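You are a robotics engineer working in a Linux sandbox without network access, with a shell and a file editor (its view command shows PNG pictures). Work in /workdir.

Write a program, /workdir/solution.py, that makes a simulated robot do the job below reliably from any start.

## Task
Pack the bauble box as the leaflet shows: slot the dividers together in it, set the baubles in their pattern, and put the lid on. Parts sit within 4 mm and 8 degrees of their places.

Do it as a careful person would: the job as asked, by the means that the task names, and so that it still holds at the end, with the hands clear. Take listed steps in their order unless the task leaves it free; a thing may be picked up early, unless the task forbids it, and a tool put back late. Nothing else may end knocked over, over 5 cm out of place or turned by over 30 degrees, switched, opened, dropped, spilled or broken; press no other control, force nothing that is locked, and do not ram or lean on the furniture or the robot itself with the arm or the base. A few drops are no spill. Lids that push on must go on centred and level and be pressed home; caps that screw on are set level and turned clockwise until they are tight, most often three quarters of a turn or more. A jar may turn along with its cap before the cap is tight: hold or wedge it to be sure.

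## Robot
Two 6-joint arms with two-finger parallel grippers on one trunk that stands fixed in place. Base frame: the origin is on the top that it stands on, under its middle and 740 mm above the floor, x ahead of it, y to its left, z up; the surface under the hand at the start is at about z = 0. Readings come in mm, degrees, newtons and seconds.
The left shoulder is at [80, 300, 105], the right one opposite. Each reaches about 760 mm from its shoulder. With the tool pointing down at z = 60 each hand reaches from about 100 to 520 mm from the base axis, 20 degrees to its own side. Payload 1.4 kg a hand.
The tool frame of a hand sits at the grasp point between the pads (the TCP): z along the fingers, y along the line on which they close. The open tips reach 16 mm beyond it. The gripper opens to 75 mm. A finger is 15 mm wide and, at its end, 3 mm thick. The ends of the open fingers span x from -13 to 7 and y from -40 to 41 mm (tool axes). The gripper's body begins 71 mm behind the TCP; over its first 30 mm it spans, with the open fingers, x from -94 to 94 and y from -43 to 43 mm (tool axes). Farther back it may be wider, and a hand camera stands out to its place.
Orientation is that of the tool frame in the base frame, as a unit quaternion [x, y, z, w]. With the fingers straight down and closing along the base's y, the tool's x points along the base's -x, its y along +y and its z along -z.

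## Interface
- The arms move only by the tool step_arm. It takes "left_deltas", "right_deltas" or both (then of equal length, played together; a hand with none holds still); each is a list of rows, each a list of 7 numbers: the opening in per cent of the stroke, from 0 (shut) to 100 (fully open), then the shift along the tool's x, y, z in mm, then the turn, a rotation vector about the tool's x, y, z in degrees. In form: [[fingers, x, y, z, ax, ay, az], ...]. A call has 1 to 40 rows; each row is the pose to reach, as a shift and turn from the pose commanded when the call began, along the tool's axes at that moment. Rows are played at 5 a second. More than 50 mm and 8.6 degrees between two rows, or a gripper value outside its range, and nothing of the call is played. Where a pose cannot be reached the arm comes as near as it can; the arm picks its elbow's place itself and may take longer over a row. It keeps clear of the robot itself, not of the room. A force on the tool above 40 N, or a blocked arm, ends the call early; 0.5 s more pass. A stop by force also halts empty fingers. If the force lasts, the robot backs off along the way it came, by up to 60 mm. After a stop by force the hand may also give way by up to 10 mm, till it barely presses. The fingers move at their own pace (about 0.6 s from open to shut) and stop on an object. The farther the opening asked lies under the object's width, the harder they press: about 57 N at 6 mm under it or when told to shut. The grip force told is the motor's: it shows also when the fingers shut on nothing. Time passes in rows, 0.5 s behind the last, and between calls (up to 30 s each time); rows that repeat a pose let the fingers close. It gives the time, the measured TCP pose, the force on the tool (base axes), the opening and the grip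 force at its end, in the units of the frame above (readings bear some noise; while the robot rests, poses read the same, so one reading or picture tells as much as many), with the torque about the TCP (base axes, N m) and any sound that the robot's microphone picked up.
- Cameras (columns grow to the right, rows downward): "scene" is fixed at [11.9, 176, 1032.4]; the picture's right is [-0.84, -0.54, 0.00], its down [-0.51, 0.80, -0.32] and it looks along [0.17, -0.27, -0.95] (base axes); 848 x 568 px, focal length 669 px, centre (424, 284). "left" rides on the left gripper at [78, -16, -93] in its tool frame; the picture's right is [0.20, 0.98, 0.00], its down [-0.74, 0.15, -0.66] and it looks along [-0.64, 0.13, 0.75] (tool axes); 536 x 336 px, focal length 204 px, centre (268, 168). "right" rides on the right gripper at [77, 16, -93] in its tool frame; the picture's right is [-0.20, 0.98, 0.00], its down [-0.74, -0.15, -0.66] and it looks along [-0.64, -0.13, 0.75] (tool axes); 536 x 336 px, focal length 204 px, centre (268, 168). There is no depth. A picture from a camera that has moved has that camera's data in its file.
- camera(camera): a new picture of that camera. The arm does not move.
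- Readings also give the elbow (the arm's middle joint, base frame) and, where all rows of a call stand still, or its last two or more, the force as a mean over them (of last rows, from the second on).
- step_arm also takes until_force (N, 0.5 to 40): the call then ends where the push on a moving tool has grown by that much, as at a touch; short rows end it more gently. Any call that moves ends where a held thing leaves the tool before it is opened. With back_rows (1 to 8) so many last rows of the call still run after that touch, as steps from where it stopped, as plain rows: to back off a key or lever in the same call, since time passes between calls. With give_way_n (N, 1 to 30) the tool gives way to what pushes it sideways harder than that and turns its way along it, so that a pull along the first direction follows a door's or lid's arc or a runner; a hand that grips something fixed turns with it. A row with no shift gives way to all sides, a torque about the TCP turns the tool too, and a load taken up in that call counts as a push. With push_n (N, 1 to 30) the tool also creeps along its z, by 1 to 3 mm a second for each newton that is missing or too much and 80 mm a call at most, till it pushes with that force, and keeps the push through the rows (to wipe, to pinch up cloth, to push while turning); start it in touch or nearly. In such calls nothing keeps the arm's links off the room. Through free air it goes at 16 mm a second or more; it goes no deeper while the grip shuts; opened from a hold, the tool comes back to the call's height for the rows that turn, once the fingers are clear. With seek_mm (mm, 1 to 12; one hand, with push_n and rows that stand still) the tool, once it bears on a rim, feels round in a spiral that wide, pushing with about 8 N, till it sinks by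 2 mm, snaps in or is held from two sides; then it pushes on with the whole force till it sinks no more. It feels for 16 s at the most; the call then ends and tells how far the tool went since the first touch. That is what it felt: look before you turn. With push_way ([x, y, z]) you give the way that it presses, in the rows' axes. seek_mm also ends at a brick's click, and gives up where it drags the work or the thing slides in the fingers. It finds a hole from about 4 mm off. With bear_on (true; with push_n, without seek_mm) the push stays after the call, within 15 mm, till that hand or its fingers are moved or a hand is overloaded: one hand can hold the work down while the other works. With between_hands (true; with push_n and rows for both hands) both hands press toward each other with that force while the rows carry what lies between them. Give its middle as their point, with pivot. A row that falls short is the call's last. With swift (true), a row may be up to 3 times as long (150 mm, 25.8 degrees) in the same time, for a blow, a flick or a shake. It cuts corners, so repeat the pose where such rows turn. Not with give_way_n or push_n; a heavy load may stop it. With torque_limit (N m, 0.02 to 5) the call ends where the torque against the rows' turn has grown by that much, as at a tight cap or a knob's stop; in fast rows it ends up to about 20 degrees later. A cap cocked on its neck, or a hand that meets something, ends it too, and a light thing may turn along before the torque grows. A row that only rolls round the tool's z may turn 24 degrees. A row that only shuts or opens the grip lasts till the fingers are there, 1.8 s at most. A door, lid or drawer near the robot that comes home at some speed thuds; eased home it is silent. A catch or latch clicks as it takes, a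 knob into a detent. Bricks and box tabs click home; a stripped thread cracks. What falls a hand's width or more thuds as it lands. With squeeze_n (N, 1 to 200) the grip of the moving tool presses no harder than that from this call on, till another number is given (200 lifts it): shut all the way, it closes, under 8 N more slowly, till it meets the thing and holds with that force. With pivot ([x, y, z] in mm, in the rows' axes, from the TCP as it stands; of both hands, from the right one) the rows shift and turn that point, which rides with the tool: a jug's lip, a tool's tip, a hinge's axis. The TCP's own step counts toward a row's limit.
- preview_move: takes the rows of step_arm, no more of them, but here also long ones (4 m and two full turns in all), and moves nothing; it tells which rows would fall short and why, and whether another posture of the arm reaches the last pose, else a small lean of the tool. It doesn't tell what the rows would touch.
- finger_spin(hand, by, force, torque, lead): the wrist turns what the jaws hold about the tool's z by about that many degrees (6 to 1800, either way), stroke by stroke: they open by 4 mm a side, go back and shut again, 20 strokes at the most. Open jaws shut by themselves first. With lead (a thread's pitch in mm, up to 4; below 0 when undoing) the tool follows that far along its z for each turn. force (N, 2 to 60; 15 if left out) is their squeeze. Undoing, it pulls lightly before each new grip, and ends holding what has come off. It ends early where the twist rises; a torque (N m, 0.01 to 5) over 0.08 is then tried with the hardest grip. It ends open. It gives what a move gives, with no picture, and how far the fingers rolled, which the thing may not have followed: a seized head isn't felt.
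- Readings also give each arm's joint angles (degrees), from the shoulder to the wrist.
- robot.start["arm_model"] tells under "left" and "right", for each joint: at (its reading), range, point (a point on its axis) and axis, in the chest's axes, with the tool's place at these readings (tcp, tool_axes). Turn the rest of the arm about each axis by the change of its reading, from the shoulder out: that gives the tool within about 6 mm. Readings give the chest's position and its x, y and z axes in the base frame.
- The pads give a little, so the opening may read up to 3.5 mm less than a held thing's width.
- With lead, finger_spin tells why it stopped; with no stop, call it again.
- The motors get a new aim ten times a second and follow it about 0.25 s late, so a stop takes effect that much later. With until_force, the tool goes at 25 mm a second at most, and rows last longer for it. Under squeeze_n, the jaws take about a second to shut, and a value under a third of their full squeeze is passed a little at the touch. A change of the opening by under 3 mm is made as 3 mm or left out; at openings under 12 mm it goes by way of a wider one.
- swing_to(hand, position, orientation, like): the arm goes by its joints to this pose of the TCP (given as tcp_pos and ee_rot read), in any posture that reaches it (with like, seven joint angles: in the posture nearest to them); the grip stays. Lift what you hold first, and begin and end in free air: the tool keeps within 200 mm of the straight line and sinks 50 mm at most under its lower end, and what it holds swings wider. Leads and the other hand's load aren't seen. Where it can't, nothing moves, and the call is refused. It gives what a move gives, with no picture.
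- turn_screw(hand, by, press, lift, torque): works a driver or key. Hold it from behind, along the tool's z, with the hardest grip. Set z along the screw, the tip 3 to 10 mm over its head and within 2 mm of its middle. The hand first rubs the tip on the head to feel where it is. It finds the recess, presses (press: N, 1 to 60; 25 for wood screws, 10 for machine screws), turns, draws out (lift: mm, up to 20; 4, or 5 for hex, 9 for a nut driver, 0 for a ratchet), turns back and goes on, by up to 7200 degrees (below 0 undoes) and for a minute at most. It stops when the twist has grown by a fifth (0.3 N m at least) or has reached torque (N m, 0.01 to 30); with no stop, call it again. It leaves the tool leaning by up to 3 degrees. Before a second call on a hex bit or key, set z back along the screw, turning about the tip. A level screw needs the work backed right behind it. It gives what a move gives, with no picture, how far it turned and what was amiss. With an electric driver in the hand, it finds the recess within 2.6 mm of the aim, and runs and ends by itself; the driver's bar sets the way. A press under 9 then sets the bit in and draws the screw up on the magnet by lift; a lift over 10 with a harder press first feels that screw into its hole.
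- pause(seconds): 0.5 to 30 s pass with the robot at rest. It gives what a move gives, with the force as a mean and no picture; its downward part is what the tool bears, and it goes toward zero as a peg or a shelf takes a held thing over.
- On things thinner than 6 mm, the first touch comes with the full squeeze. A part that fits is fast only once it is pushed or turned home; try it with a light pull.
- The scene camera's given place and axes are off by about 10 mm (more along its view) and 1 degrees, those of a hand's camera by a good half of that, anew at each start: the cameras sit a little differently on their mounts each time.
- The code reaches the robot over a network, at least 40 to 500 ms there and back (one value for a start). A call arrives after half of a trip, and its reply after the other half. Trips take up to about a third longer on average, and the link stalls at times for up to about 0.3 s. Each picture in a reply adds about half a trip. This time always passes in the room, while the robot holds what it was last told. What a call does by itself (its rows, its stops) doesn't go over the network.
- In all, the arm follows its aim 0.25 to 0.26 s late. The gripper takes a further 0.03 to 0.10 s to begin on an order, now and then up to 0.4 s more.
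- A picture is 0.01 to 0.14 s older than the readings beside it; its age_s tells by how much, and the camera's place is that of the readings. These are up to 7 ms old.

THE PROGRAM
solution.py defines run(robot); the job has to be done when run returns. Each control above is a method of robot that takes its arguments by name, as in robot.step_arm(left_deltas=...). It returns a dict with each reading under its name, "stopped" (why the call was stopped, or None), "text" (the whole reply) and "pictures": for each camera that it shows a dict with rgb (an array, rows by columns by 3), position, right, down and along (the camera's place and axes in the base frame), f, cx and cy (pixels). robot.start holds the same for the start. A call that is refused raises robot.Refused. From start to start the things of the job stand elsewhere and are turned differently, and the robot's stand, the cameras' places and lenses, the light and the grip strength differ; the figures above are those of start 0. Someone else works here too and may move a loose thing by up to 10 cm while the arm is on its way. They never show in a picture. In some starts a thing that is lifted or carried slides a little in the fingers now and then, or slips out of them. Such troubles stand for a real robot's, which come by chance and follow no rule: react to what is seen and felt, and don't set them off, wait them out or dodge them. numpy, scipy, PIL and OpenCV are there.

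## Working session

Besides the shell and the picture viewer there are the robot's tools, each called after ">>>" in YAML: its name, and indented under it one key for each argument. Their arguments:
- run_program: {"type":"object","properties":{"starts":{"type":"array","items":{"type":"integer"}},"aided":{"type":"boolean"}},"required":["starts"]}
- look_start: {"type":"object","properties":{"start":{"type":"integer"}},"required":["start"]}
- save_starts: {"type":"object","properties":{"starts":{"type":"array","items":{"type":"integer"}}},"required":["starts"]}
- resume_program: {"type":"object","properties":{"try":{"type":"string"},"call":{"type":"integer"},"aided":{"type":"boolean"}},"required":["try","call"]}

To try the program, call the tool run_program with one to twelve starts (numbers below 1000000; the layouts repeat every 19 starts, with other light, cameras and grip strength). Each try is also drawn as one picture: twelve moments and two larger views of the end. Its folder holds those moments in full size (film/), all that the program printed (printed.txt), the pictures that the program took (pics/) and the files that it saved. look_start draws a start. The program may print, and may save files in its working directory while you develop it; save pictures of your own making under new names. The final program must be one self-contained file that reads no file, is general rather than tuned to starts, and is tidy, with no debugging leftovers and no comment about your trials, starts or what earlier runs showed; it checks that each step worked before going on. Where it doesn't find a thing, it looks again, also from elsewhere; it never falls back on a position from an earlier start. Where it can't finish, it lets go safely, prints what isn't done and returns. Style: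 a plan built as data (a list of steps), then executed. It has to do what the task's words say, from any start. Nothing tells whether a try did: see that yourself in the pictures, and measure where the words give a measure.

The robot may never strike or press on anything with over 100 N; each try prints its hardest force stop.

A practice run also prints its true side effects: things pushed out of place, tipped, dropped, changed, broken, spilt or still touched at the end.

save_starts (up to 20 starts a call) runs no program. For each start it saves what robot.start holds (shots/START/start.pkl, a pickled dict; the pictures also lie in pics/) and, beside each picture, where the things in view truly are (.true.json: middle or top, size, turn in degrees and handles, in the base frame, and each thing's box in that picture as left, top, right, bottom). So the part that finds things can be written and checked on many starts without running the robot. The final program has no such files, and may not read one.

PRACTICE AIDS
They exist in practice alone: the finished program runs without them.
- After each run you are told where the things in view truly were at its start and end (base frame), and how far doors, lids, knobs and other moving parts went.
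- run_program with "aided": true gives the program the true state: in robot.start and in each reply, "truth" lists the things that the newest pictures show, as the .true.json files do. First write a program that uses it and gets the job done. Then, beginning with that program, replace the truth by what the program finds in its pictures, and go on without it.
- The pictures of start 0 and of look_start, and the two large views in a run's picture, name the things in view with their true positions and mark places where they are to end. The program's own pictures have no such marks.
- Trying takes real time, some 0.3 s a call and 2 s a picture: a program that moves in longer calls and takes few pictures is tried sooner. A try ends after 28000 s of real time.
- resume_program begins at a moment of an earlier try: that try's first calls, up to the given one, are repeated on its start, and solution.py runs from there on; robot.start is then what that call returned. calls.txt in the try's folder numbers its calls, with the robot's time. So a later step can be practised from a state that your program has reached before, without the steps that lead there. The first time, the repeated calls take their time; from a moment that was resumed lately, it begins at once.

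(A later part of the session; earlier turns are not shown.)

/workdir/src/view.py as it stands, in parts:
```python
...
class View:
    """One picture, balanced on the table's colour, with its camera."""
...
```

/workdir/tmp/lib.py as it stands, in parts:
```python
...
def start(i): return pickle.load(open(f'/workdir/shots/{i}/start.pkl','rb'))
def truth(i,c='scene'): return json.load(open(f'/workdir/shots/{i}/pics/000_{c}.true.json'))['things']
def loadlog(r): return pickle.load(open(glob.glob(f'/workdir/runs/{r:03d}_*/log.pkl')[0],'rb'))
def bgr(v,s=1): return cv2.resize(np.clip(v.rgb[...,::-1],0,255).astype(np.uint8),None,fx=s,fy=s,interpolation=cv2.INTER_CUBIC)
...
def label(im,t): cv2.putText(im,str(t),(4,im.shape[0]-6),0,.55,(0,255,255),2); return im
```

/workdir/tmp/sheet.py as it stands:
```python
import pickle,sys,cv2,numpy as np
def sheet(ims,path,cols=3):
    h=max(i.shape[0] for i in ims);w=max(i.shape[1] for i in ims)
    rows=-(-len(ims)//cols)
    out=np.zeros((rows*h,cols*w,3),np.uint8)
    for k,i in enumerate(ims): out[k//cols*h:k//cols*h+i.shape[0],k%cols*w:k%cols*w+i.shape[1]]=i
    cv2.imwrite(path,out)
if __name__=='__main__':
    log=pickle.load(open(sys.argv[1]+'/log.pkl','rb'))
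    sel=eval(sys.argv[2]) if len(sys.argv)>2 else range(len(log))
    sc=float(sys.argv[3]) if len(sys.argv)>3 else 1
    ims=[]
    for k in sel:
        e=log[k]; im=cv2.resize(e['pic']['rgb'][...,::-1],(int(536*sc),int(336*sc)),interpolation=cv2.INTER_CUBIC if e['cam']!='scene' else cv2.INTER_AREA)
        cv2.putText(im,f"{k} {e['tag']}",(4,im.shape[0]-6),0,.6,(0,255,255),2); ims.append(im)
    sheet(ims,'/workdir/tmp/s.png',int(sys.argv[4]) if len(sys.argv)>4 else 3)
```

```bash
cd /workdir; cat src/kin.py src/view.py
```

```text
import cv2
import numpy as np
from scipy.spatial.transform import Rotation


def rot(vec):
    """Rotation matrix of a rotation vector given in degrees."""
    return Rotation.from_rotvec(np.radians(vec)).as_matrix()


def rotvec(matrix):
    return np.degrees(Rotation.from_matrix(matrix).as_rotvec())


def frame(turn=None, place=(0, 0, 0)):
    out = np.eye(4)
    if turn is not None:
        out[:3, :3] = turn
    out[:3, 3] = place
    return out


def inverse(pose):
    return frame(pose[:3, :3].T, -pose[:3, :3].T @ pose[:3, 3])


def apply(pose, points):
    return np.asarray(points, float) @ pose[:3, :3].T + pose[:3, 3]


def unit(vec):
    return np.asarray(vec, float) / np.linalg.norm(vec)


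def wrap(angle, period=360.0):
    return (angle + period / 2) % period - period / 2


def rx(angle):
    c, s = np.cos(np.radians(angle)), np.sin(np.radians(angle))
    return np.array([[1, 0, 0], [0, c, -s], [0, s, c]])


def ry(angle):
    c, s = np.cos(np.radians(angle)), np.sin(np.radians(angle))
    return np.array([[c, 0, s], [0, 1, 0], [-s, 0, c]])


def rz(angle):
    c, s = np.cos(np.radians(angle)), np.sin(np.radians(angle))
    return np.array([[c, -s, 0], [s, c, 0], [0, 0, 1]])


DOWN = np.diag([-1.0, 1.0, -1.0])


def hand_turn(heading, pitch=0.0, lean=0.0):
    """Tool axes: the camera looks along the heading; pitch swings the fingertips that way."""
    return rz(heading) @ rx(lean) @ ry(-pitch) @ DOWN


class Chain:
    """Closed-form kinematics of one arm."""

    UPPER, FORE, WRIST = 264.0, np.array([245.0, 60.0]), 74.0
    WRIST_IN_TOOL = np.array([-44.0, 0.0, -166.3])

    def __init__(self, side):
        self.sign = -1.0 if side == "left" else 1.0
        self.base = np.array([60.0, -300.0 * self.sign, 105.0])
        self.low = np.array([-148.0, -88, 2, -88, 2, -118])
        self.high = np.array([173.0, 118, 175, 88, 178, 118])

    def solve(self, pose):
        wrist = apply(pose, self.WRIST_IN_TOOL) - self.base
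        bearing = np.degrees(np.arctan2(wrist[1], wrist[0]))
        m = rz(-bearing) @ pose[:3, :3] @ DOWN
        pitch = np.degrees(np.arctan2(m[0, 2], m[2, 2]))
        lean = -np.degrees(np.arcsin(np.clip(m[1, 2], -1, 1)))
        roll = np.degrees(np.arctan2(m[1, 0], m[1, 1]))
        out = np.hypot(wrist[0], wrist[1]) - 20.0 + self.WRIST * np.sin(np.radians(pitch))
        up = wrist[2] + self.WRIST * np.cos(np.radians(pitch))
        span, fore = np.hypot(out, up), np.hypot(*self.FORE)
        if not abs(self.UPPER - fore) + 1 < span < self.UPPER + fore:
            return None
        at_shoulder = np.degrees(np.arccos((self.UPPER ** 2 + span ** 2 - fore ** 2) / (2 * self.UPPER * span)))
        at_elbow = np.degrees(np.arccos((self.UPPER ** 2 + fore ** 2 - span ** 2) / (2 * self.UPPER * fore)))
        q2 = np.degrees(np.arctan2(out, up)) - at_shoulder
        q3 = 180.0 - at_elbow + np.degrees(np.arctan2(self.FORE[1], self.FORE[0]))
        return np.array([self.sign * bearing, q2, q3, pitch + 180.0 - q2 - q3,
                         90.0 - self.sign * lean, -self.sign * roll])

    def margin(self, pose):
        q = self.solve(pose)
        if q is None:
            return -90.0
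        return min(np.min(q - self.low), np.min(self.high - q), (q[2] - 25.0) / 2)

    def links(self, q):
        turn = rz(self.sign * q[0])
        shoulder = self.base + turn @ [20.0, 0, 0]
        elbow = shoulder + turn @ ry(q[1]) @ [0, 0, self.UPPER]
        hinge = elbow + turn @ ry(q[1] + q[2] - 90) @ [self.FORE[0], 0, self.FORE[1]]
        turn = turn @ ry(q[1] + q[2] + q[3] - 180)
        wrist = hinge + turn @ [0, 0, -self.WRIST]
        axes = turn @ rx(-self.sign * (q[4] - 90)) @ rz(-self.sign * q[5]) @ DOWN
        return [shoulder, elbow, hinge, wrist], frame(axes, wrist - axes @ self.WRIST_IN_TOOL)


def ramp(value, low, high):
    return np.clip((value - low) / (high - low), 0.0, 1.0)


class View:
    """One picture, balanced on the table's colour, with its camera."""

    TABLE = np.array([0.87, 1.0, 0.93])

    def __init__(self, picture, balance=None):
        raw = np.asarray(picture["rgb"], np.float32)
        axes = np.column_stack([picture["right"], picture["down"], picture["along"]])
        self.pose = frame(Rotation.from_matrix(axes).as_matrix(), picture["position"])
        self.f = float(picture["f"])
        self.centre = np.array([picture["cx"] - 0.5, picture["cy"] - 0.5])
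        self.height, self.width = raw.shape[:2]
        self.balance = self.find_balance(raw) if balance is None else balance
        self.rgb = raw * self.balance.astype(np.float32)
        self.soft = cv2.GaussianBlur(self.rgb, (0, 0), 0.7)
        r, g, b = np.moveaxis(self.soft + 6.0, 2, 0)
        self.warm, self.blue, self.top = np.log(r / g), np.log(b / g), self.soft.max(axis=2)
        self.table = (np.hypot(self.warm + 0.135, self.blue + 0.07) < 0.075) & (self.top > 45)
        self.level = float(np.percentile(g[self.table], 70)) if self.table.sum() > 500 else 180.0
        self.grey = self.rgb @ np.float32([0.4, 0.5, 0.1])
        self.maps = {}

    def shade(self, name):
        """How much each pixel looks like the named colour, from 0 to 1."""
        if name not in self.maps:
            warm, blue, light = self.warm, self.blue, self.top / self.level
            self.maps[name] = {
                "red": lambda: ramp(warm, 0.55, 0.95) * ramp(blue, -0.9, -0.6),
                "green": lambda: ramp(-warm, 0.25, 0.45) * ramp(-blue, 0.15, 0.35),
                "gold": lambda: ramp(-blue, 0.6, 0.9) * ramp(-warm, -0.9, -0.65) * ramp(warm, -0.25, -0.1),
                "pink": lambda: ramp(warm, 0.2, 0.32) * ramp(-warm, -1.0, -0.8) * ramp(blue, 0.02, 0.1),
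                "pale": lambda: ramp(light, 0.55, 0.8) * ramp(blue, -0.26, -0.18) * ramp(warm, -0.11, -0.04)
                * ramp(-warm, -0.3, -0.2),
                "black": lambda: ramp(-light, -0.5, -0.38) * ramp(-np.hypot(warm, blue), -0.55, -0.4),
            }[name]().astype(np.float32)
        return self.maps[name]

    @classmethod
    def find_balance(cls, raw):
        small = cv2.resize(raw, None, fx=0.25, fy=0.25, interpolation=cv2.INTER_AREA).reshape(-1, 3)
        small = small[(small[:, 1] > 80) & (small.max(axis=1) < 245)] + 1.0
        tint = np.log(small[:, [0, 2]] / small[:, [1]])
        tint = tint[(tint[:, 0] < -0.03) & (tint[:, 0] + tint[:, 1] < -0.17) & (tint[:, 1] > -0.4)]
        if len(tint) < 100:
            return np.ones(3)
        mode = np.median(tint, axis=0)
        for reach in (0.1, 0.06, 0.04):
            near = np.linalg.norm(tint - mode, axis=1) < reach
            mode = tint[near].mean(axis=0) if near.any() else mode
        return cls.TABLE / np.exp([mode[0], 0.0, mode[1]])

    def pixels(self, points):
        """Pixels of points given in the camera's frame."""
        points = np.asarray(points, float)
        return self.centre + self.f * points[..., :2] / np.maximum(points[..., 2:], 1.0)

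    def rays(self, pixels):
        flat = (np.asarray(pixels, float) - self.centre) / self.f
        rays = np.concatenate([flat, np.ones_like(flat[..., :1])], axis=-1)
        return rays / np.linalg.norm(rays, axis=-1, keepdims=True)

    def inside(self, pixels, border=2.0):
        return ((pixels[..., 0] > border) & (pixels[..., 0] < self.width - 1 - border)
                & (pixels[..., 1] > border) & (pixels[..., 1] < self.height - 1 - border))

    def on_plane(self, pixels, z):
        rays = self.rays(pixels) @ self.pose[:3, :3].T
        return self.pose[:3, 3] + rays * (z - self.pose[2, 3]) / np.minimum(rays[..., 2:], -0.02)


def sample(image, pixels):
    """Bilinear samples of an image at an array of pixels."""
    flat = np.asarray(pixels, np.float32).reshape(-1, 2)
    padded = np.zeros((-(-max(len(flat), 1) // 512) * 512, 2), np.float32)
    padded[:len(flat)] = flat
    out = cv2.remap(image, padded.reshape(-1, 512, 2), None, cv2.INTER_LINEAR, borderMode=cv2.BORDER_REPLICATE)
    return out.reshape((-1,) + image.shape[2:])[:len(flat)].reshape(np.shape(pixels)[:-1] + image.shape[2:])
```

```bash
cd /workdir; cat src/fit.py src/box.py src/exp.py tmp/lib.py
```

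```text
class Edge:
    """A straight edge of a model; its colour lies on the side opposite to 'out'."""

    def __init__(self, a, b, out, colour, brighter, weight=1.0):
        self.a, self.b, self.out = np.array(a, float), np.array(b, float), np.array(out, float)
        self.colour, self.brighter, self.weight = colour, brighter, weight


def shadowed(points, eye, blocks):
    """Which points are hidden from the eye by blocks given as (low corner, high corner)."""
    if not len(blocks):
        return np.zeros(len(points), bool)
    blocks = np.asarray(blocks, float)
    way = (points - eye)[:, None, :]
    way = np.where(np.abs(way) < 1e-6, 1e-6, way)
    first, second = (blocks[:, 0] + 0.15 - eye) / way, (blocks[:, 1] - 0.15 - eye) / way
    enter, leave = np.minimum(first, second).max(axis=2), np.maximum(first, second).min(axis=2)
    return ((enter < leave) & (enter < 1.0) & (leave > 0.0)).any(axis=1)


def edge_samples(view, pose, edge, blocks=(), covered=None, spacing=3.0):
    """Model points along an edge that are in sight, with their pixels and outward normals."""
    ends = apply(pose, [edge.a, edge.b])
    if ends[:, 2].max() < 25.0:
        return None
    length = np.linalg.norm(np.diff(view.pixels(np.c_[ends[:, :2], np.maximum(ends[:, 2], 25.0)]), axis=0))
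    count = int(np.clip(length / spacing, 2, 60))
    points = edge.a + np.outer((np.arange(count) + 0.5) / count, edge.b - edge.a)
    seen = apply(pose, points)
    pixels = view.pixels(seen)
    keep = (seen[:, 2] > 25.0) & view.inside(pixels) & ~shadowed(points, inverse(pose)[:3, 3], blocks)
    if covered is not None:
        keep &= sample(covered, pixels) < 0.3
    if keep.sum() < 2 or length < 3.0:
        return None
    points, pixels = points[keep], pixels[keep]
    along = unit(pixels[-1] - pixels[0])
    normal = np.array([-along[1], along[0]])
    outward = view.pixels(apply(pose, points[len(points) // 2] + 0.1 * edge.out)) - pixels[len(points) // 2]
    return points, pixels, normal * (1.0 if normal @ outward > 0 else -1.0)


def edge_response(view, edge, pixels, normal, reach):
    """Strength of the wanted edge at each offset along the normal."""
    offsets = np.arange(-reach - 1.5, reach + 1.51, 0.5)
    spots = pixels[:, None, :] + offsets[None, :, None] * normal
    along = np.array([normal[1], -normal[0]])
    grey = sum(sample(view.grey, spots + k * along) for k in (-1.0, 0.0, 1.0)) / 3.0
    step = (grey[:, 1:-5] + grey[:, 2:-4] - grey[:, 4:-2] - grey[:, 5:-1]) / (2.0 * view.level)
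    step = step * edge.brighter if edge.brighter else np.abs(step)
    shade = sample(view.shade(edge.colour), spots)
    gate = np.maximum(shade[:, :-6], shade[:, 1:-5])
    gate = cv2.dilate(gate, np.ones((1, 3), np.uint8))
    gate = gate * view.inside(spots[:, 3:-3], 1.0)
    return offsets[3:-3], step, gate


def match_edges(view, pose, edges, reach, blocks=(), covered=None, whole=False):
    """Finds the edges in the picture: rows of model point, normal, target offset, weight and edge number."""
    rows, looked = [], np.zeros(len(edges))
    for number, edge in enumerate(edges):
        found = edge_samples(view, pose, edge, blocks, covered)
        if found is None:
            continue
        points, pixels, normal = found
        looked[number] = len(points)
        offsets, step, gate = edge_response(view, edge, pixels, normal, reach)
        score = np.maximum(step, 0.0) * gate
        index = np.arange(len(points))
        if whole and len(points) >= 6:
            ends = np.arange(0, len(offsets), 2)
            share = np.linalg.norm(pixels - pixels[0], axis=1) / np.linalg.norm(pixels[-1] - pixels[0])
            path = np.rint(ends[:, None, None] * (1 - share) + ends[None, :, None] * share).astype(int)
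            total = np.minimum(cv2.dilate(score, np.ones((1, 3), np.uint8)), 0.2)[index, path].sum(axis=2)
            total *= 1.0 - 0.15 * (offsets[ends, None] ** 2 + offsets[None, ends] ** 2) / reach ** 2
            line = path[np.unravel_index(np.argmax(total), total.shape)]
            score = score * (np.abs(np.arange(len(offsets)) - line[:, None]) <= 3)
        best = np.argmax(np.sqrt(score) * (1.0 - 0.5 * (offsets / reach) ** 2), axis=1)
        best = np.clip(best, 1, len(offsets) - 2)
        for _ in range(2):
            best = np.clip(best + np.argmax(step[index[:, None], best[:, None] + [-1, 0, 1]], axis=1) - 1,
                           1, len(offsets) - 2)
        before, peak, after = (step[index, best + k] for k in (-1, 0, 1))
        good = (score[index, best] > 0.03) & (peak >= before) & (peak >= after)
        shift = offsets[best] + 0.25 * (after - before) / np.maximum(2 * peak - before - after, 1e-6)
        weight = edge.weight * np.minimum(score[index, best] / 0.1, 1.0)
        rows.append(np.c_[points, np.tile(normal, (len(points), 1)), pixels @ normal + shift, weight,
                          np.full(len(points), number)][good])
    return (np.vstack(rows) if rows else np.zeros((0, 8))), looked


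def twist(step):
    return frame(rot(step[:3]), step[3:])


def offset_from(prior, pose):
    change = inverse(prior) @ pose
    return np.r_[rotvec(change[:3, :3]), change[:3, 3]]


def misses(view, pose, rows):
    return np.sum(view.pixels(apply(pose, rows[:, :3])) * rows[:, 3:5], axis=1) - rows[:, 5]


def solve_pose(view, pose, rows, prior, spread, scale):
    """Robust least squares for the model's pose in the camera; also gives its covariance."""
    stiff = np.diag(1.0 / np.asarray(spread, float) ** 2)
    total = stiff
    for tolerance in (4 * scale, 2 * scale, scale, scale, scale):
        miss = misses(view, pose, rows)
        seen = apply(pose, rows[:, :3])
        slope = np.c_[rows[:, 3:5], -np.sum(rows[:, 3:5] * seen[:, :2], axis=1) / seen[:, 2]]
        slope = (slope * view.f / seen[:, 2:]) @ pose[:3, :3]
        jacobian = np.c_[np.radians(np.cross(rows[:, :3], slope)), slope]
        weight = 2.0 * rows[:, 6] / (1.0 + (miss / tolerance) ** 2) ** 2
        total = jacobian.T @ (jacobian * weight[:, None]) + stiff
        pose = pose @ twist(-np.linalg.solve(total, jacobian.T @ (weight * miss) + stiff @ offset_from(prior, pose)))
    return pose, np.linalg.inv(total)


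class Fit:
    """A model's pose in a camera, and how well the picture bears it out."""

    def __init__(self, view, pose, edges, spread, reaches, covered=None, blocks=(), prior=None):
        prior = pose if prior is None else prior
        for reach in reaches:
            wanted = edges(pose) if callable(edges) else edges
            rows, looked = match_edges(view, pose, wanted, reach, blocks, covered, whole=reach > 3)
            pose, self.covariance = solve_pose(view, pose, rows, prior, spread, 0.5 + 0.12 * reach)
        self.view, self.pose, self.rows, self.looked = view, pose, rows, looked
        self.good = np.abs(misses(view, pose, rows)) < 0.9
        self.hits = np.bincount(rows[self.good, 7].astype(int), minlength=len(looked))
        self.support = self.hits.sum() / max(looked.sum(), 1.0)
        self.place = view.pose @ pose


BOX_HALF, BOX_INNER, BOX_HEIGHT, BOX_FLOOR = 72.0, 69.0, 54.0, 3.0
LANE = 23.5
RIB_IN, RIB_OUT, RIB_DEPTH, RIB_TOP, RIB_SHOULDER = 2.0, 5.0, 4.0, 43.0, 37.0


def rim_edges():
    edges = []
    for turn in (0, 90, 180, 270):
        for half, out in ((BOX_HALF, 1), (BOX_INNER, -1)):
            a, b, way = np.array([[half, -66, BOX_HEIGHT], [half, 66, BOX_HEIGHT], [out, 0, 0]]) @ rz(turn).T
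            edges.append(Edge(a, b, way, "pale", 1))
    return edges


def rib_edges(eye):
    """The outer outlines of the four guides, as seen from the eye."""
    edges = []
    for wall in (-1, 1):
        for lane in (-LANE, LANE):
            for side in (-1, 1):
                y = lane + side * RIB_OUT
                x = wall * (BOX_INNER if (eye[1] - y) * side > 0 else BOX_INNER - RIB_DEPTH)
                edges.append(Edge([x, y, BOX_FLOOR + 3], [x, y, RIB_TOP - 3], [0, side, 0], "red", -1, 0.5))
    return edges


def wall_blocks():
    blocks = []
    for side in (-1, 1):
        low, high = sorted((side * BOX_INNER, side * BOX_HALF))
        blocks += [[[low, -BOX_HALF, 0], [high, BOX_HALF, BOX_HEIGHT]],
                   [[-BOX_HALF, low, 0], [BOX_HALF, high, BOX_HEIGHT]]]
    return blocks

import pickle, time
class XArm:
    def __init__(s, robot, side, log):
        s.robot, s.side, s.log = robot, side, log
        s.chain = Chain(side); s.r = robot.start; s.cmd = s.pose(); s.open = 75.0
    def pose(s):
        return frame(Rotation.from_quat(s.r[s.side+'_ee_rot']).as_matrix(), s.r[s.side+'_tcp_pos'])
    def q(s): return np.delete(s.r[s.side+'_joint angles'], 2)
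    def swing(s, T):
        q = s.chain.solve(T)
        if s.chain.margin(T) < 0: print('  ! margin', s.chain.margin(T), q)
        try:
            s.r = s.robot.swing_to(hand=s.side, position=T[:3,3].tolist(), orientation=Rotation.from_matrix(T[:3,:3]).as_quat().tolist(), like=np.insert(q,2,0).tolist())
            s.cmd = T.copy()
        except s.robot.Refused as e:
            print('refused', e); return False
        s.note('swing'); return True
    def note(s, tag):
        P = s.pose(); d = P[:3,3]-s.cmd[:3,3]
        extra=[l for l in s.r['text'].split('\n') if not any(l.startswith(p) for p in ('left_','right_','chest','t:','left joints','right joints'))]
        print(tag, 't', s.r['t'], 'pos', P[:3,3], 'err', d, 'rot', rotvec(P[:3,:3]@s.cmd[:3,:3].T), 'F', s.r[s.side+'_force'], 'o', s.r[s.side+'_opening'], s.r[s.side+'_grasp_force'], s.r['stopped'] or '', *extra)
    def lin(s, T=None, opening=None, step=15.0, hold=0, tag='lin', **kw):
        if T is None: T = s.cmd
        if opening is not None: s.open = opening
        D = inverse(s.cmd) @ T; rv = rotvec(D[:3,:3])
        n = int(max(1, np.ceil(np.linalg.norm(D[:3,3])/step), np.ceil(np.linalg.norm(rv)/7)))
        rows = [[s.open/0.75, *(D[:3,3]*k/n), *(rv*k/n)] for k in range(1, n+1)]
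        rows += [rows[-1]]*hold
        s.r = s.robot.step_arm(**{s.side+'_deltas': [[float(x) for x in r] for r in rows]}, **kw)
        s.cmd = T.copy(); s.note(tag)
    def shift(s, d, **kw):
        T = s.cmd.copy(); T[:3,3] += d; s.lin(T, **kw)
    def look(s, tag, cam=None):
        cam = cam or s.side
        r = s.robot.camera(camera=cam)
        s.log.append(dict(tag=tag, cam=cam, pic=r['pictures'][cam], truth=r.get('truth'), reading={k:v for k,v in s.r.items() if k not in ('pictures','truth','text')}, cmd=s.cmd.copy()))
        pickle.dump(s.log, open('log.pkl','wb'))
        return r
def things(r, name): return [t for t in r['truth'] if t['name']==name]
np.set_printoptions(precision=1, suppress=True, linewidth=200)
import pickle,json,glob,os,sys
for _f in open('/workdir/src/ORDER').read().split():
    if os.path.exists(f'/workdir/src/{_f}'): exec(compile(open(f'/workdir/src/{_f}').read(),_f,'exec'))
from sheet import sheet
np.set_printoptions(precision=2,suppress=True,linewidth=200)
def start(i): return pickle.load(open(f'/workdir/shots/{i}/start.pkl','rb'))
def truth(i,c='scene'): return json.load(open(f'/workdir/shots/{i}/pics/000_{c}.true.json'))['things']
def loadlog(r): return pickle.load(open(glob.glob(f'/workdir/runs/{r:03d}_*/log.pkl')[0],'rb'))
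def bgr(v,s=1): return cv2.resize(np.clip(v.rgb[...,::-1],0,255).astype(np.uint8),None,fx=s,fy=s,interpolation=cv2.INTER_CUBIC)
def dots(im,px,s=1,col=(0,255,255),r=1):
    for p in np.reshape(px,(-1,2)):
        if abs(p).max()<3000: cv2.circle(im,(int(round(((p[0]+.5)*s-.5)*16)),int(round(((p[1]+.5)*s-.5)*16))),r*16,col,-1,cv2.LINE_AA,4)
def label(im,t): cv2.putText(im,str(t),(4,im.shape[0]-6),0,.55,(0,255,255),2); return im
```

View /workdir/start0/pics/000_scene.png

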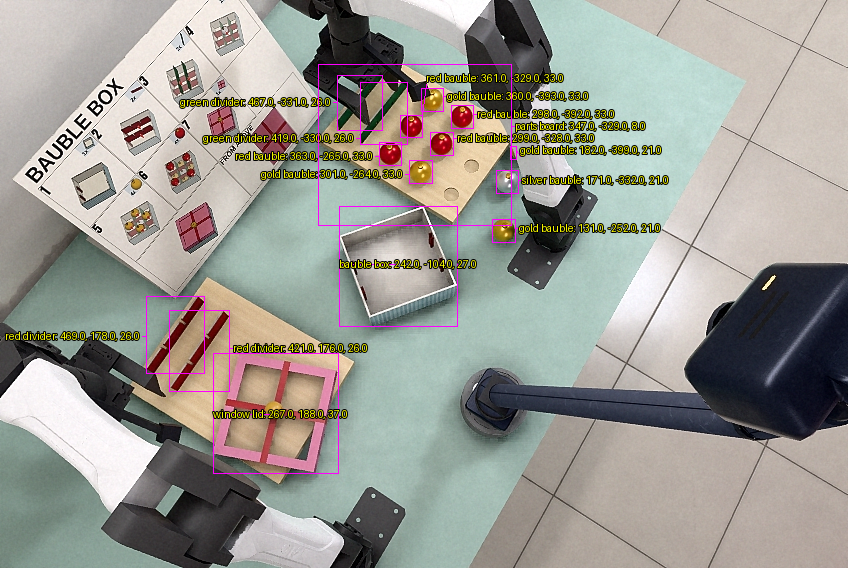

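```bash
cd /workdir; cat tmp/sheet.py; cat > tmp/t6.py <<'E'
from lib import *
ims=[]
for i in range(19):
    s=start(i); v=View(s['pictures']['scene']); ims.append(label(bgr(v),i))
print([im.shape for im in ims])
ims=[cv2.resize(im,(636,426)) for im in ims]
for k in range(0,19,9):
    g=ims[k:k+9]
    while len(g)<9: g.append(np.zeros_like(ims[0]))
    cv2.imwrite(f'tmp/ov{k//9}.png',np.vstack([np.hstack(g[j:j+3]) for j in (0,3,6)]))
for i in range(19):
    T=truth(i)
    b=[t for t in T if 'box' in t['name'] and 'lid' not in t['name']]
    print(i,[(t['name'],t.get('centre') or t.get('top'),t.get('yaw')) for t in b], start(i)['pictures']['scene']['position'])
print(json.dumps(truth(0))[:2500])
E
python3 tmp/t6.py
```

```text
import pickle,sys,cv2,numpy as np
def sheet(ims,path,cols=3):
    h=max(i.shape[0] for i in ims);w=max(i.shape[1] for i in ims)
    rows=-(-len(ims)//cols)
    out=np.zeros((rows*h,cols*w,3),np.uint8)
    for k,i in enumerate(ims): out[k//cols*h:k//cols*h+i.shape[0],k%cols*w:k%cols*w+i.shape[1]]=i
    cv2.imwrite(path,out)
if __name__=='__main__':
    log=pickle.load(open(sys.argv[1]+'/log.pkl','rb'))
    sel=eval(sys.argv[2]) if len(sys.argv)>2 else range(len(log))
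    sc=float(sys.argv[3]) if len(sys.argv)>3 else 1
    ims=[]
    for k in sel:
        e=log[k]; im=cv2.resize(e['pic']['rgb'][...,::-1],(int(536*sc),int(336*sc)),interpolation=cv2.INTER_CUBIC if e['cam']!='scene' else cv2.INTER_AREA)
        cv2.putText(im,f"{k} {e['tag']}",(4,im.shape[0]-6),0,.6,(0,255,255),2); ims.append(im)
    sheet(ims,'/workdir/tmp/s.png',int(sys.argv[4]) if len(sys.argv)>4 else 3)
[(568, 848, 3), (568, 848, 3), (568, 848, 3), (568, 848, 3), (568, 848, 3), (568, 848, 3), (568, 848, 3), (568, 848, 3), (568, 848, 3), (568, 848, 3), (568, 848, 3), (568, 848, 3), (568, 848, 3), (568, 848, 3), (568, 848, 3), (568, 848, 3), (568, 848, 3), (568, 848, 3), (568, 848, 3)]
0 [('bauble box', [242.0, -104.0, 27.0], 54.0)] [  11.9  176.  1032.4]
1 [('bauble box', [302.0, 149.0, 27.0], -137.0)] [-168.4 -351.4  855.9]
2 [('bauble box', [325.0, 198.0, 27.0], -97.0), ('box leaflet', [613.0, 208.0, 133.0], -89.0)] [-286.7  363.1 1382. ]
3 [('bauble box', [392.0, 55.0, 27.0], -60.0), ('box leaflet', [615.0, 70.0, 133.0], -90.0)] [ -966.2 -1302.6  1480.3]
4 [('bauble box', [340.0, 195.0, 27.0], -63.0)] [-180.4 -543.8 1220.7]
5 [('bauble box', [352.0, 47.0, 27.0], 83.0)] [-46.2 466.1 912.3]
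6 [('bauble box', [308.0, 183.0, 27.0], 79.0)] [-85.4  27.4 620.8]
7 [('bauble box', [317.0, 126.0, 27.0], -9.0)] [-223.2 -485.8  771.9]
8 [('bauble box', [350.0, 145.0, 27.0], -93.0)] [ -97.7 -418.6  844.8]
9 [('bauble box', [277.0, 138.0, 27.0], 124.0)] [-267.4  184.8 1386.3]
10 [('bauble box', [291.0, 159.0, 27.0], 156.0), ('box leaflet', [559.0, 151.0, 133.0], -90.0)] [ -78.5 -491.7  844.5]
11 [('bauble box', [261.0, 35.0, 27.0], 75.0)] [-117.9  536.9  885.9]
12 [('bauble box', [272.0, 119.0, 27.0], -51.0)] [-397.2 -500.1 1199.3]
13 [('bauble box', [341.0, 234.0, 27.0], 111.0)] [  53.3  186.3 1130.2]
14 [('bauble box', [326.0, 212.0, 27.0], 29.0)] [-596.3 -615.2  826.4]
15 [('bauble box', [369.0, 133.0, 27.0], -171.0)] [ -752.2 -1246.2  1528.8]
16 [('bauble box', [270.0, 130.0, 27.0], 58.0), ('box leaflet', [566.0, 179.0, 133.0], -90.0)] [-110.6 -490.1  770.5]
17 [('bauble box', [271.0, 139.0, 27.0], -17.0)] [-173.6 -276.6  946.1]
18 [('bauble box', [321.0, 178.0, 27.0], -162.0)] [-235.4  462.   925. ]
[{"name": "bauble box", "centre": [242.0, -104.0, 27.0], "size": [144.0, 144.0, 54.0], "yaw": 54.0, "tilt": 0, "foot_top_z": [0.0, 54.0], "box": [339, 206, 457, 326]}, {"name": "red divider", "centre": [421.0, 176.0, 26.0], "size": [137.0, 3.0, 40.0], "yaw": -87.0, "tilt": 0, "foot_top_z": [6.0, 46.0], "box": [169, 310, 229, 391]}, {"name": "red divider", "centre": [469.0, 178.0, 26.0], "size": [137.0, 3.0, 40.0], "yaw": -87.0, "tilt": 0, "foot_top_z": [6.0, 46.0], "box": [146, 296, 204, 373]}, {"name": "green divider", "centre": [419.0, -330.0, 26.0], "size": [137.0, 3.0, 40.0], "yaw": -91.0, "tilt": 0, "foot_top_z": [6.0, 46.0], "box": [360, 82, 407, 144]}, {"name": "green divider", "centre": [467.0, -331.0, 26.0], "size": [137.0, 3.0, 40.0], "yaw": -91.0, "tilt": 0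, "foot_top_z": [6.0, 46.0], "box": [337, 75, 382, 130]}, {"name": "silver bauble", "centre": [171.0, -332.0, 21.0], "size": [36.0, 36.0, 42.0], "yaw": 88.0, "tilt": 0, "foot_top_z": [0.0, 42.0], "box": [496, 170, 518, 193]}, {"name": "gold bauble", "centre": [131.0, -252.0, 21.0], "size": [36.0, 36.0, 42.0], "yaw": -92.0, "tilt": 0, "foot_top_z": [0.0, 42.0], "box": [492, 219, 515, 242]}, {"name": "gold bauble", "centre": [182.0, -399.0, 21.0], "size": [36.0, 36.0, 42.0], "yaw": -113.0, "tilt": 0, "foot_top_z": [0.0, 42.0], "box": [510, 146, 516, 159]}, {"name": "gold bauble", "centre": [360.0, -393.0, 33.0], "size": [36.0, 36.0, 42.0], "yaw": -91.0, "tilt": 0, "foot_top_z": [12.0, 54.0], "box": [421, 88, 443, 111]}, {"name": "gold bauble", "centre": [301.0, -264.0, 33.0], "size": [36.0, 36.0, 42.0], "yaw": -91.0, "tilt": 0, "foot_top_z": [12.0, 54.0], "box": [409, 160, 432, 183]}, {"name": "red bauble", "centre": [299.0, -328.0, 33.0], "size": [36.0, 36.0, 42.0], "yaw": -91.0, "tilt": 0, "foot_top_z": [12.0, 54.0], "box": [430, 132, 453, 155]}, {"name": "red bauble", "centre": [363.0, -265.0, 33.0], "size": [36.0, 36.0, 42.0], "yaw": -91.0, "tilt": 0, "foot_top_z": [12.0, 54.0], "box": [379, 142, 401, 165]}, {"name": "red bauble", "centre": [298.0, -392.0, 33.0], "size": [36.0, 36.0, 42.0], "yaw": -91.0, "tilt": 0, "foot_top_z": [12.0, 54.0], "box": [451, 105, 473, 128]}, {"name": "red bauble", "centre": [361.0, -329.0, 33.0], "size": [36.0, 36.0, 42.0], "yaw": -91.0, "tilt": 0, "foot_top_z": [12.0, 54.0], "box": [400, 115, 422, 137]}, {"name": "window lid", "centre": [267.0, 188.0, 37.0], "size": [151.0, 151.0, 42.0], "yaw": -67.0, "tilt": 0, "foot_top_z": [16.0, 58.0], "box": [213, 353, 33
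```

View /workdir/tmp/ov0.png

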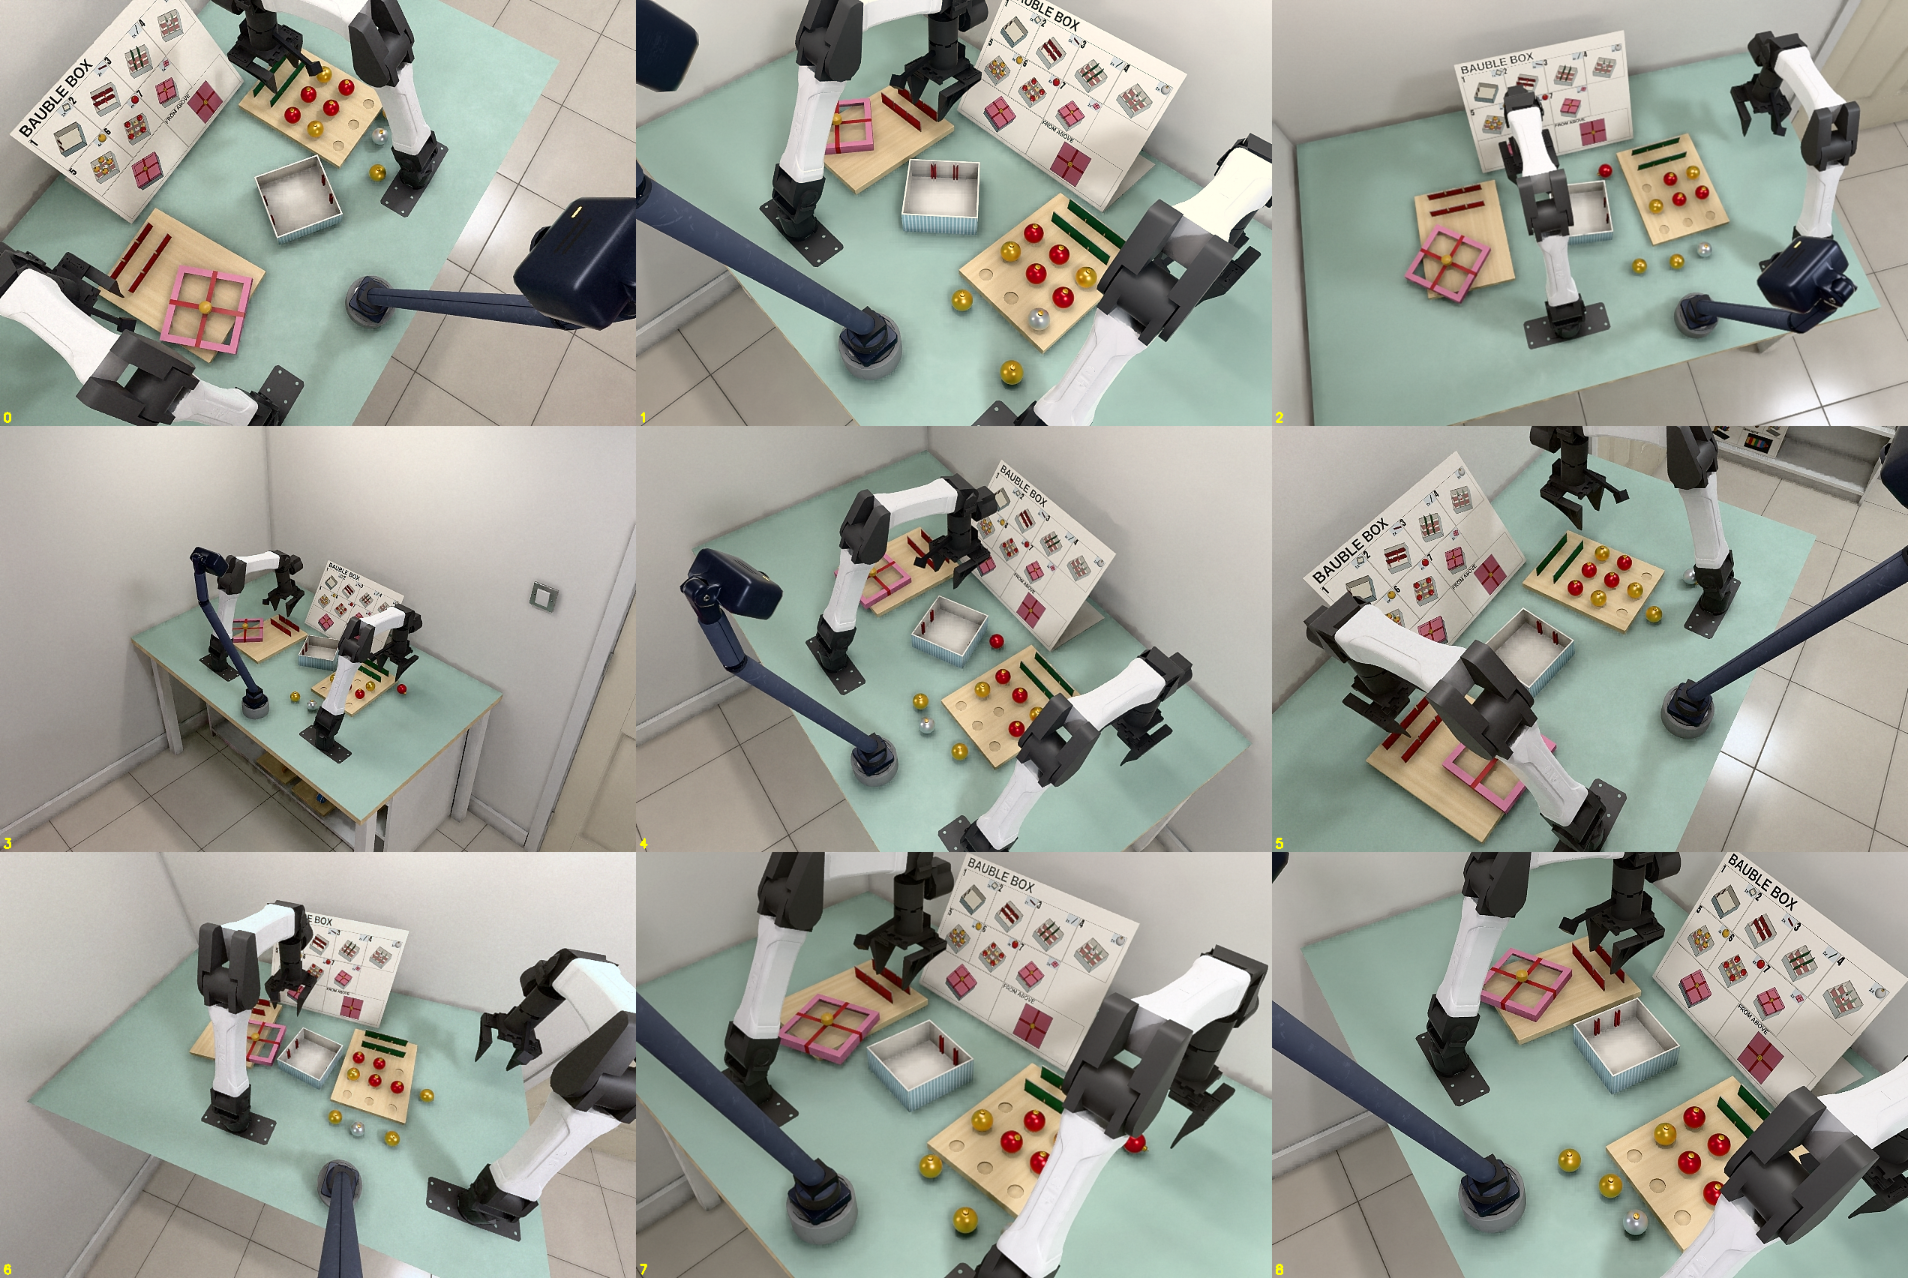

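```bash
cd /workdir; cat > tmp/t7.py <<'E'
from lib import *
for i in range(19):
    T=truth(i)+truth(i,'left')+truth(i,'right')
    seen={}
    for t in T: seen[(t['name'],tuple(t.get('centre') or t.get('top')))]=t
    T=list(seen.values())
    f=lambda n:[ (int(t['centre'][0]),int(t['centre'][1]),int(t['yaw']),int(t.get('tilt',0))) for t in T if n in t['name']]
    print(i,'box',f('bauble box'),'red',f('red div'),'green',f('green div'),'lid',f('lid'))
    print('    ',[(t['name'][0],int(t['centre'][0]),int(t['centre'][1]),int(t['centre'][2]),int(t['tilt'])) for t in T if t['name'].endswith('bauble')])
E
python3 tmp/t7.py
```

```text
0 box [(242, -104, 54, 0)] red [(421, 176, -87, 0), (469, 178, -87, 0)] green [(419, -330, -91, 0), (467, -331, -91, 0)] lid [(267, 188, -67, 0)]
     [('s', 171, -332, 21, 0), ('g', 131, -252, 21, 0), ('g', 182, -399, 21, 0), ('g', 360, -393, 33, 0), ('g', 301, -264, 33, 0), ('r', 299, -328, 33, 0), ('r', 363, -265, 33, 0), ('r', 298, -392, 33, 0), ('r', 361, -329, 33, 0)]
1 box [(302, 149, -137, 0)] red [(402, 393, -90, 0), (450, 392, -90, 0)] green [(417, -105, -92, 0), (465, -107, -92, 0)] lid [(272, 457, -36, 0)]
     [('s', 233, -162, 33, 0), ('g', 169, -42, 21, 0), ('g', 135, -190, 21, 0), ('g', 357, -167, 33, 0), ('g', 300, -36, 33, 0), ('r', 297, -100, 33, 0), ('r', 362, -39, 33, 0), ('r', 295, -164, 33, 0), ('r', 359, -103, 33, 0)]
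2 box [(325, 198, -97, 0)] red [(415, 497, -91, 0), (463, 496, -91, 0)] green [(418, -50, -87, 0), (466, -47, -87, 0)] lid [(276, 543, 51, 0)]
     [('s', 155, -77, 21, 0), ('g', 142, 0, 21, 0), ('g', 154, 93, 21, 0), ('g', 364, -117, 33, 0), ('g', 294, 7, 33, 0), ('r', 298, -57, 33, 0), ('r', 433, 104, 17, 119), ('r', 302, -121, 33, 0), ('r', 360, -53, 33, 0)]
3 box [(392, 55, -60, 0)] red [(395, 301, -92, 0), (443, 300, -92, 0)] green [(432, -168, -89, 0), (480, -167, -89, 0)] lid [(277, 398, -132, 0)]
     [('s', 152, -143, 21, 0), ('g', 140, -64, 21, 0), ('g', 375, -233, 33, 0), ('g', 311, -106, 33, 0), ('r', 373, -105, 33, 0), ('r', 313, -234, 33, 0), ('r', 459, -322, 17, 119)]
4 box [(340, 195, -63, 0)] red [(430, 467, -89, 0), (478, 467, -89, 0)] green [(421, -56, -90, 0), (469, -56, -90, 0)] lid [(274, 470, -176, 0)]
     [('s', 144, 10, 21, 0), ('g', 167, -87, 21, 0), ('g', 167, 71, 21, 0), ('g', 363, -121, 33, 0), ('g', 301, 7, 33, 0), ('r', 423, 108, 17, 119), ('r', 363, 7, 33, 0), ('r', 301, -121, 33, 0), ('r', 363, -57, 33, 0)]
5 box [(352, 47, 83, 0)] red [(416, 294, -91, 0), (464, 293, -91, 0)] green [(412, -220, -90, 0), (460, -220, -90, 0)] lid [(267, 263, 86, 1)]
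     [('s', 135, -336, 17, 119), ('g', 164, -188, 21, 0), ('g', 230, -220, 33, 0), ('g', 354, -284, 33, 0), ('g', 292, -156, 33, 0), ('r', 292, -220, 33, 0), ('r', 354, -156, 33, 0), ('r', 292, -284, 33, 0), ('r', 354, -220, 33, 0)]
6 box [(308, 183, 79, 0)] red [(423, 467, -86, 0), (470, 470, -86, 0)] green [(412, -20, -90, 0), (460, -20, -90, 0)] lid [(309, 369, -83, 0)]
     [('s', 142, -9, 21, 0), ('g', 147, -98, 21, 0), ('g', 153, 56, 21, 0), ('g', 302, -172, 17, 119), ('g', 292, 44, 33, 0), ('r', 292, -20, 33, 0), ('r', 354, 44, 33, 0), ('r', 292, -84, 33, 0), ('r', 354, -20, 33, 0)]
7 box [(317, 126, -9, 0)] red [(417, 384, -93, 0), (465, 381, -93, 0)] green [(412, -120, -90, 0), (460, -120, -90, 0)] lid [(261, 338, 110, 1)]
     [('s', 166, -232, 21, 0), ('g', 137, -165, 21, 0), ('g', 169, -57, 21, 0), ('g', 354, -184, 33, 0), ('g', 292, -56, 33, 0), ('r', 446, -264, 18, 90), ('r', 291, -123, 33, 28), ('r', 292, -184, 33, 0), ('r', 354, -120, 33, 0)]
8 box [(350, 145, -93, 0)] red [(407, 364, -93, 0), (455, 361, -93, 0)] green [(412, -120, -90, 0), (460, -120, -90, 0)] lid [(267, 396, -150, 0)]
     [('s', 164, -152, 21, 0), ('g', 135, -7, 21, 0), ('g', 166, -81, 21, 0), ('g', 354, -184, 33, 0), ('g', 292, -56, 33, 0), ('r', 292, -120, 33, 0), ('r', 354, -56, 33, 0), ('r', 292, -184, 33, 0), ('r', 354, -120, 33, 0)]
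9 box [(277, 138, 124, 0)] red [(415, 405, -78, 0), (462, 415, -78, 0)] green [(418, -111, -90, 0), (466, -111, -90, 0)] lid [(282, 474, 161, 0)]
     [('s', 132, -198, 21, 0), ('g', 158, -131, 21, 0), ('g', 137, -58, 21, 0), ('g', 406, -264, 17, 119), ('g', 297, -48, 33, 0), ('r', 298, -112, 33, 0), ('r', 359, -48, 33, 0), ('r', 298, -176, 33, 0), ('r', 360, -112, 33, 0)]
10 box [(291, 159, 156, 0)] red [(363, 397, -84, 0), (411, 402, -84, 0)] green [(362, -120, -90, 0), (410, -120, -90, 0)] lid [(240, 384, -84, 0)]
     [('s', 116, -158, 21, 0), ('g', 180, -56, 33, 0), ('g', 113, -43, 21, 0), ('g', 242, -56, 33, 0), ('r', 403, -276, 17, 119), ('r', 354, 29, 18, 90), ('r', 242, -184, 33, 0), ('r', 304, -120, 33, 0)]
11 box [(261, 35, 75, 0)] red [(402, 289, -100, 0), (449, 280, -100, 0)] green [(412, -220, -90, 0), (460, -220, -90, 0)] lid [(288, 366, 113, 0)]
     [('s', 142, -327, 21, 0), ('g', 230, -156, 33, 0), ('g', 156, -201, 21, 0), ('g', 354, -284, 33, 0), ('g', 292, -156, 33, 0), ('r', 292, -220, 33, 0), ('r', 449, -61, 17, 119), ('r', 292, -284, 33, 0), ('r', 394, -387, 17, 119)]
12 box [(272, 119, -51, 0)] red [(411, 365, -90, 0), (459, 365, -90, 0)] green [(412, -120, -90, 0), (460, -120, -90, 0)] lid [(274, 456, 8, 0)]
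     [('s', 136, -201, 17, 119), ('g', 152, -32, 21, 0), ('g', 145, -114, 21, 0), ('g', 470, -273, 18, 90), ('g', 292, -56, 33, 0), ('r', 292, -120, 33, 0), ('r', 354, -56, 33, 0), ('r', 292, -184, 33, 0), ('r', 354, -120, 33, 0)]
13 box [(341, 234, 111, 0)] red [(429, 470, -87, 0), (477, 473, -87, 0)] green [(421, -59, -89, 0), (469, -58, -89, 0)] lid [(269, 558, -75, 7)]
     [('s', 172, -94, 21, 0), ('g', 162, -29, 21, 0), ('g', 239, -61, 33, 0), ('g', 363, -123, 33, 0), ('g', 300, 4, 33, 0), ('r', 301, -60, 33, 0), ('r', 362, 5, 33, 0), ('r', 301, -124, 33, 0), ('r', 363, -59, 33, 0)]
14 box [(326, 212, 29, 0)] red [(426, 465, -92, 0), (474, 463, -92, 0)] green [(416, -51, -89, 0), (464, -51, -89, 0)] lid [(285, 560, 161, 7)]
     [('s', 234, -118, 33, 0), ('g', 166, -8, 21, 0), ('g', 146, -119, 21, 0), ('g', 358, -116, 33, 0), ('g', 295, 11, 33, 0), ('r', 296, -53, 33, 0), ('r', 357, 12, 33, 0), ('r', 296, -117, 33, 0), ('r', 358, -52, 33, 0)]
15 box [(369, 133, -171, 0)] red [(405, 382, -76, 0), (452, 394, -76, 0)] green [(422, -117, -92, 0), (470, -119, -92, 0)] lid [(265, 344, 33, 0)]
     [('s', 148, -163, 21, 0), ('g', 243, -45, 33, 0), ('g', 187, -31, 21, 0), ('g', 362, -178, 33, 0), ('g', 305, -48, 33, 0), ('r', 302, -112, 33, 0), ('r', 367, -50, 33, 0), ('r', 329, -269, 17, 119), ('r', 399, -274, 17, 119)]
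16 box [(270, 130, 58, 0)] red [(374, 398, -92, 0), (421, 396, -92, 0)] green [(376, -93, -88, 0), (424, -92, -88, 0)] lid [(218, 404, -167, 0)]
     [('s', 116, -161, 21, 0), ('g', 192, -35, 33, 0), ('g', 97, 3, 21, 0), ('g', 254, -33, 33, 0), ('r', 256, -97, 33, 0), ('r', 316, -31, 33, 0), ('r', 258, -161, 33, 0), ('r', 318, -95, 33, 0)]
17 box [(271, 139, -17, 0)] red [(426, 385, -87, 0), (473, 387, -87, 0)] green [(412, -120, -90, 0), (460, -120, -90, 0)] lid [(285, 461, -131, 9)]
     [('s', 173, -160, 21, 0), ('g', 146, -232, 21, 0), ('g', 153, -26, 21, 0), ('g', 468, 34, 17, 119), ('g', 292, -56, 33, 0), ('r', 325, 32, 17, 119), ('r', 354, -56, 33, 0), ('r', 379, -276, 17, 119), ('r', 354, -120, 33, 0)]
18 box [(321, 178, -162, 0)] red [(366, 408, -88, 0), (414, 410, -88, 0)] green [(362, -70, -90, 0), (410, -70, -90, 0)] lid [(253, 371, -174, 0)]
     [('s', 180, -134, 33, 0), ('g', 124, -29, 21, 0), ('g', 97, -102, 21, 0), ('g', 304, -134, 33, 0), ('g', 239, -68, 33, 29), ('r', 297, -228, 17, 119), ('r', 304, -6, 33, 0), ('r', 242, -134, 33, 0), ('r', 304, -70, 33, 0)]
```

```bash
cd /workdir; cat > tmp/t8.py <<'E'
from lib import *
L=loadlog(6)
ims=[]
for k in (1,3,5):
    v=View(L[k]['pic']); print(k,L[k]['reading']['right_opening'])
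    ims.append(label(bgr(v,1),k))
a=np.hstack(ims)
z=[]
for k in (1,3,5):
    v=View(L[k]['pic']); im=np.clip((v.rgb[...,::-1]/255)**0.55*255,0,255).astype(np.uint8)
    z.append(cv2.resize(im[110:222,180:359],(536,336),interpolation=cv2.INTER_CUBIC))
L=loadlog(4)
y=[]
for k in (0,1,2):
    v=View(L[k]['pic']); im=np.clip((v.rgb[...,::-1]/255)**0.55*255,0,255).astype(np.uint8)
    y.append(cv2.resize(im[110:222,180:359],(536,336),interpolation=cv2.INTER_CUBIC))
cv2.imwrite('tmp/s.png',np.vstack([a,np.hstack(z),np.hstack(y)]))
q=pickle.load(open('runs/008_start12/q.pkl','rb'))
print(type(q),len(q)); print(q[0])
E
python3 tmp/t8.py; cat tmp/t3.py
```

```text
1 0.0
3 37.0
5 75.1
<class 'list'> 79
('swing', 'right', 32.8, array([ 1.44,  6.79, 96.26, 76.95, 90.  , -8.56]), array([ 1.7,  6.5, 95.6, 76.8, 90.7, -8.2]), array([ 1.7 ,  6.48, 95.62, 76.82, 90.63, -8.18]))
from lib import *
from scipy.optimize import least_squares
fits=pickle.load(open('tmp/boxfits.pkl','rb')); log=loadlog(5)
for side in ('left','right'):
    ch=Chain(side); D=[]
    for run,k,P,W in fits:
        if run!=5 or log[k]['cam']!=side or k in(24,32,56,55,58): continue
        e=log[k]; r=e['reading']; T=frame(Rotation.from_quat(r[side+'_ee_rot']).as_matrix(),r[side+'_tcp_pos'])
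        v=View(e['pic']); D.append((np.delete(r[side+'_joint angles'],2),T,v.pose,P,W,k,ch.solve(e['cmd'])))
    M=np.array([inverse(d[1])@d[2] for d in D]); print(side,'mount',M[:,:3,3].mean(0),M[:,:3,3].std(0),rotvec(M[0][:3,:3]), np.std([rotvec(m[:3,:3]) for m in M],axis=0))
    print(' fk check',np.std([ch.links(d[0])[1][:3,3]-d[1][:3,3] for d in D],axis=0),np.mean([ch.links(d[0])[1][:3,3]-d[1][:3,3] for d in D],axis=0))
    M0=frame(Rotation.from_matrix(M[:,:3,:3]).mean().as_matrix(),M[:,:3,3].mean(0))
    for mode in (0,1):
        def res(p,show=False):
            out=[]
            for q,T,C,P,W,k,qc in D:
                dq=p[:6]+(p[15:21]*np.tanh((qc-q)/0.2) if mode else 0)
                Tt=ch.links(q+dq)[1]@inverse(ch.links(q)[1])@C@twist(p[6:12])
                e=offset_from(W@frame(rz(p[12]),[p[13],p[14],0])@frame(None,[0,0,54]),Tt@P@frame(None,[0,0,54])); out.append(e*[4,4,4,2,2,2])
            if show: return np.array(out)/[4,4,4,2,2,2]
            return np.r_[np.ravel(out),p[:6]/3,p[6:9]/.6,p[9:12]/8,p[12:15]/.4,p[15:]/.5]
        s=least_squares(res,np.zeros(21)); E=res(s.x,True)
        print(' dq',s.x[:6],'cam',s.x[6:12],'box',s.x[12:15],s.x[15:],'\n  resid',E.std(0))
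    print(np.c_[[d[5] for d in D],E].round(1)[:14])
```

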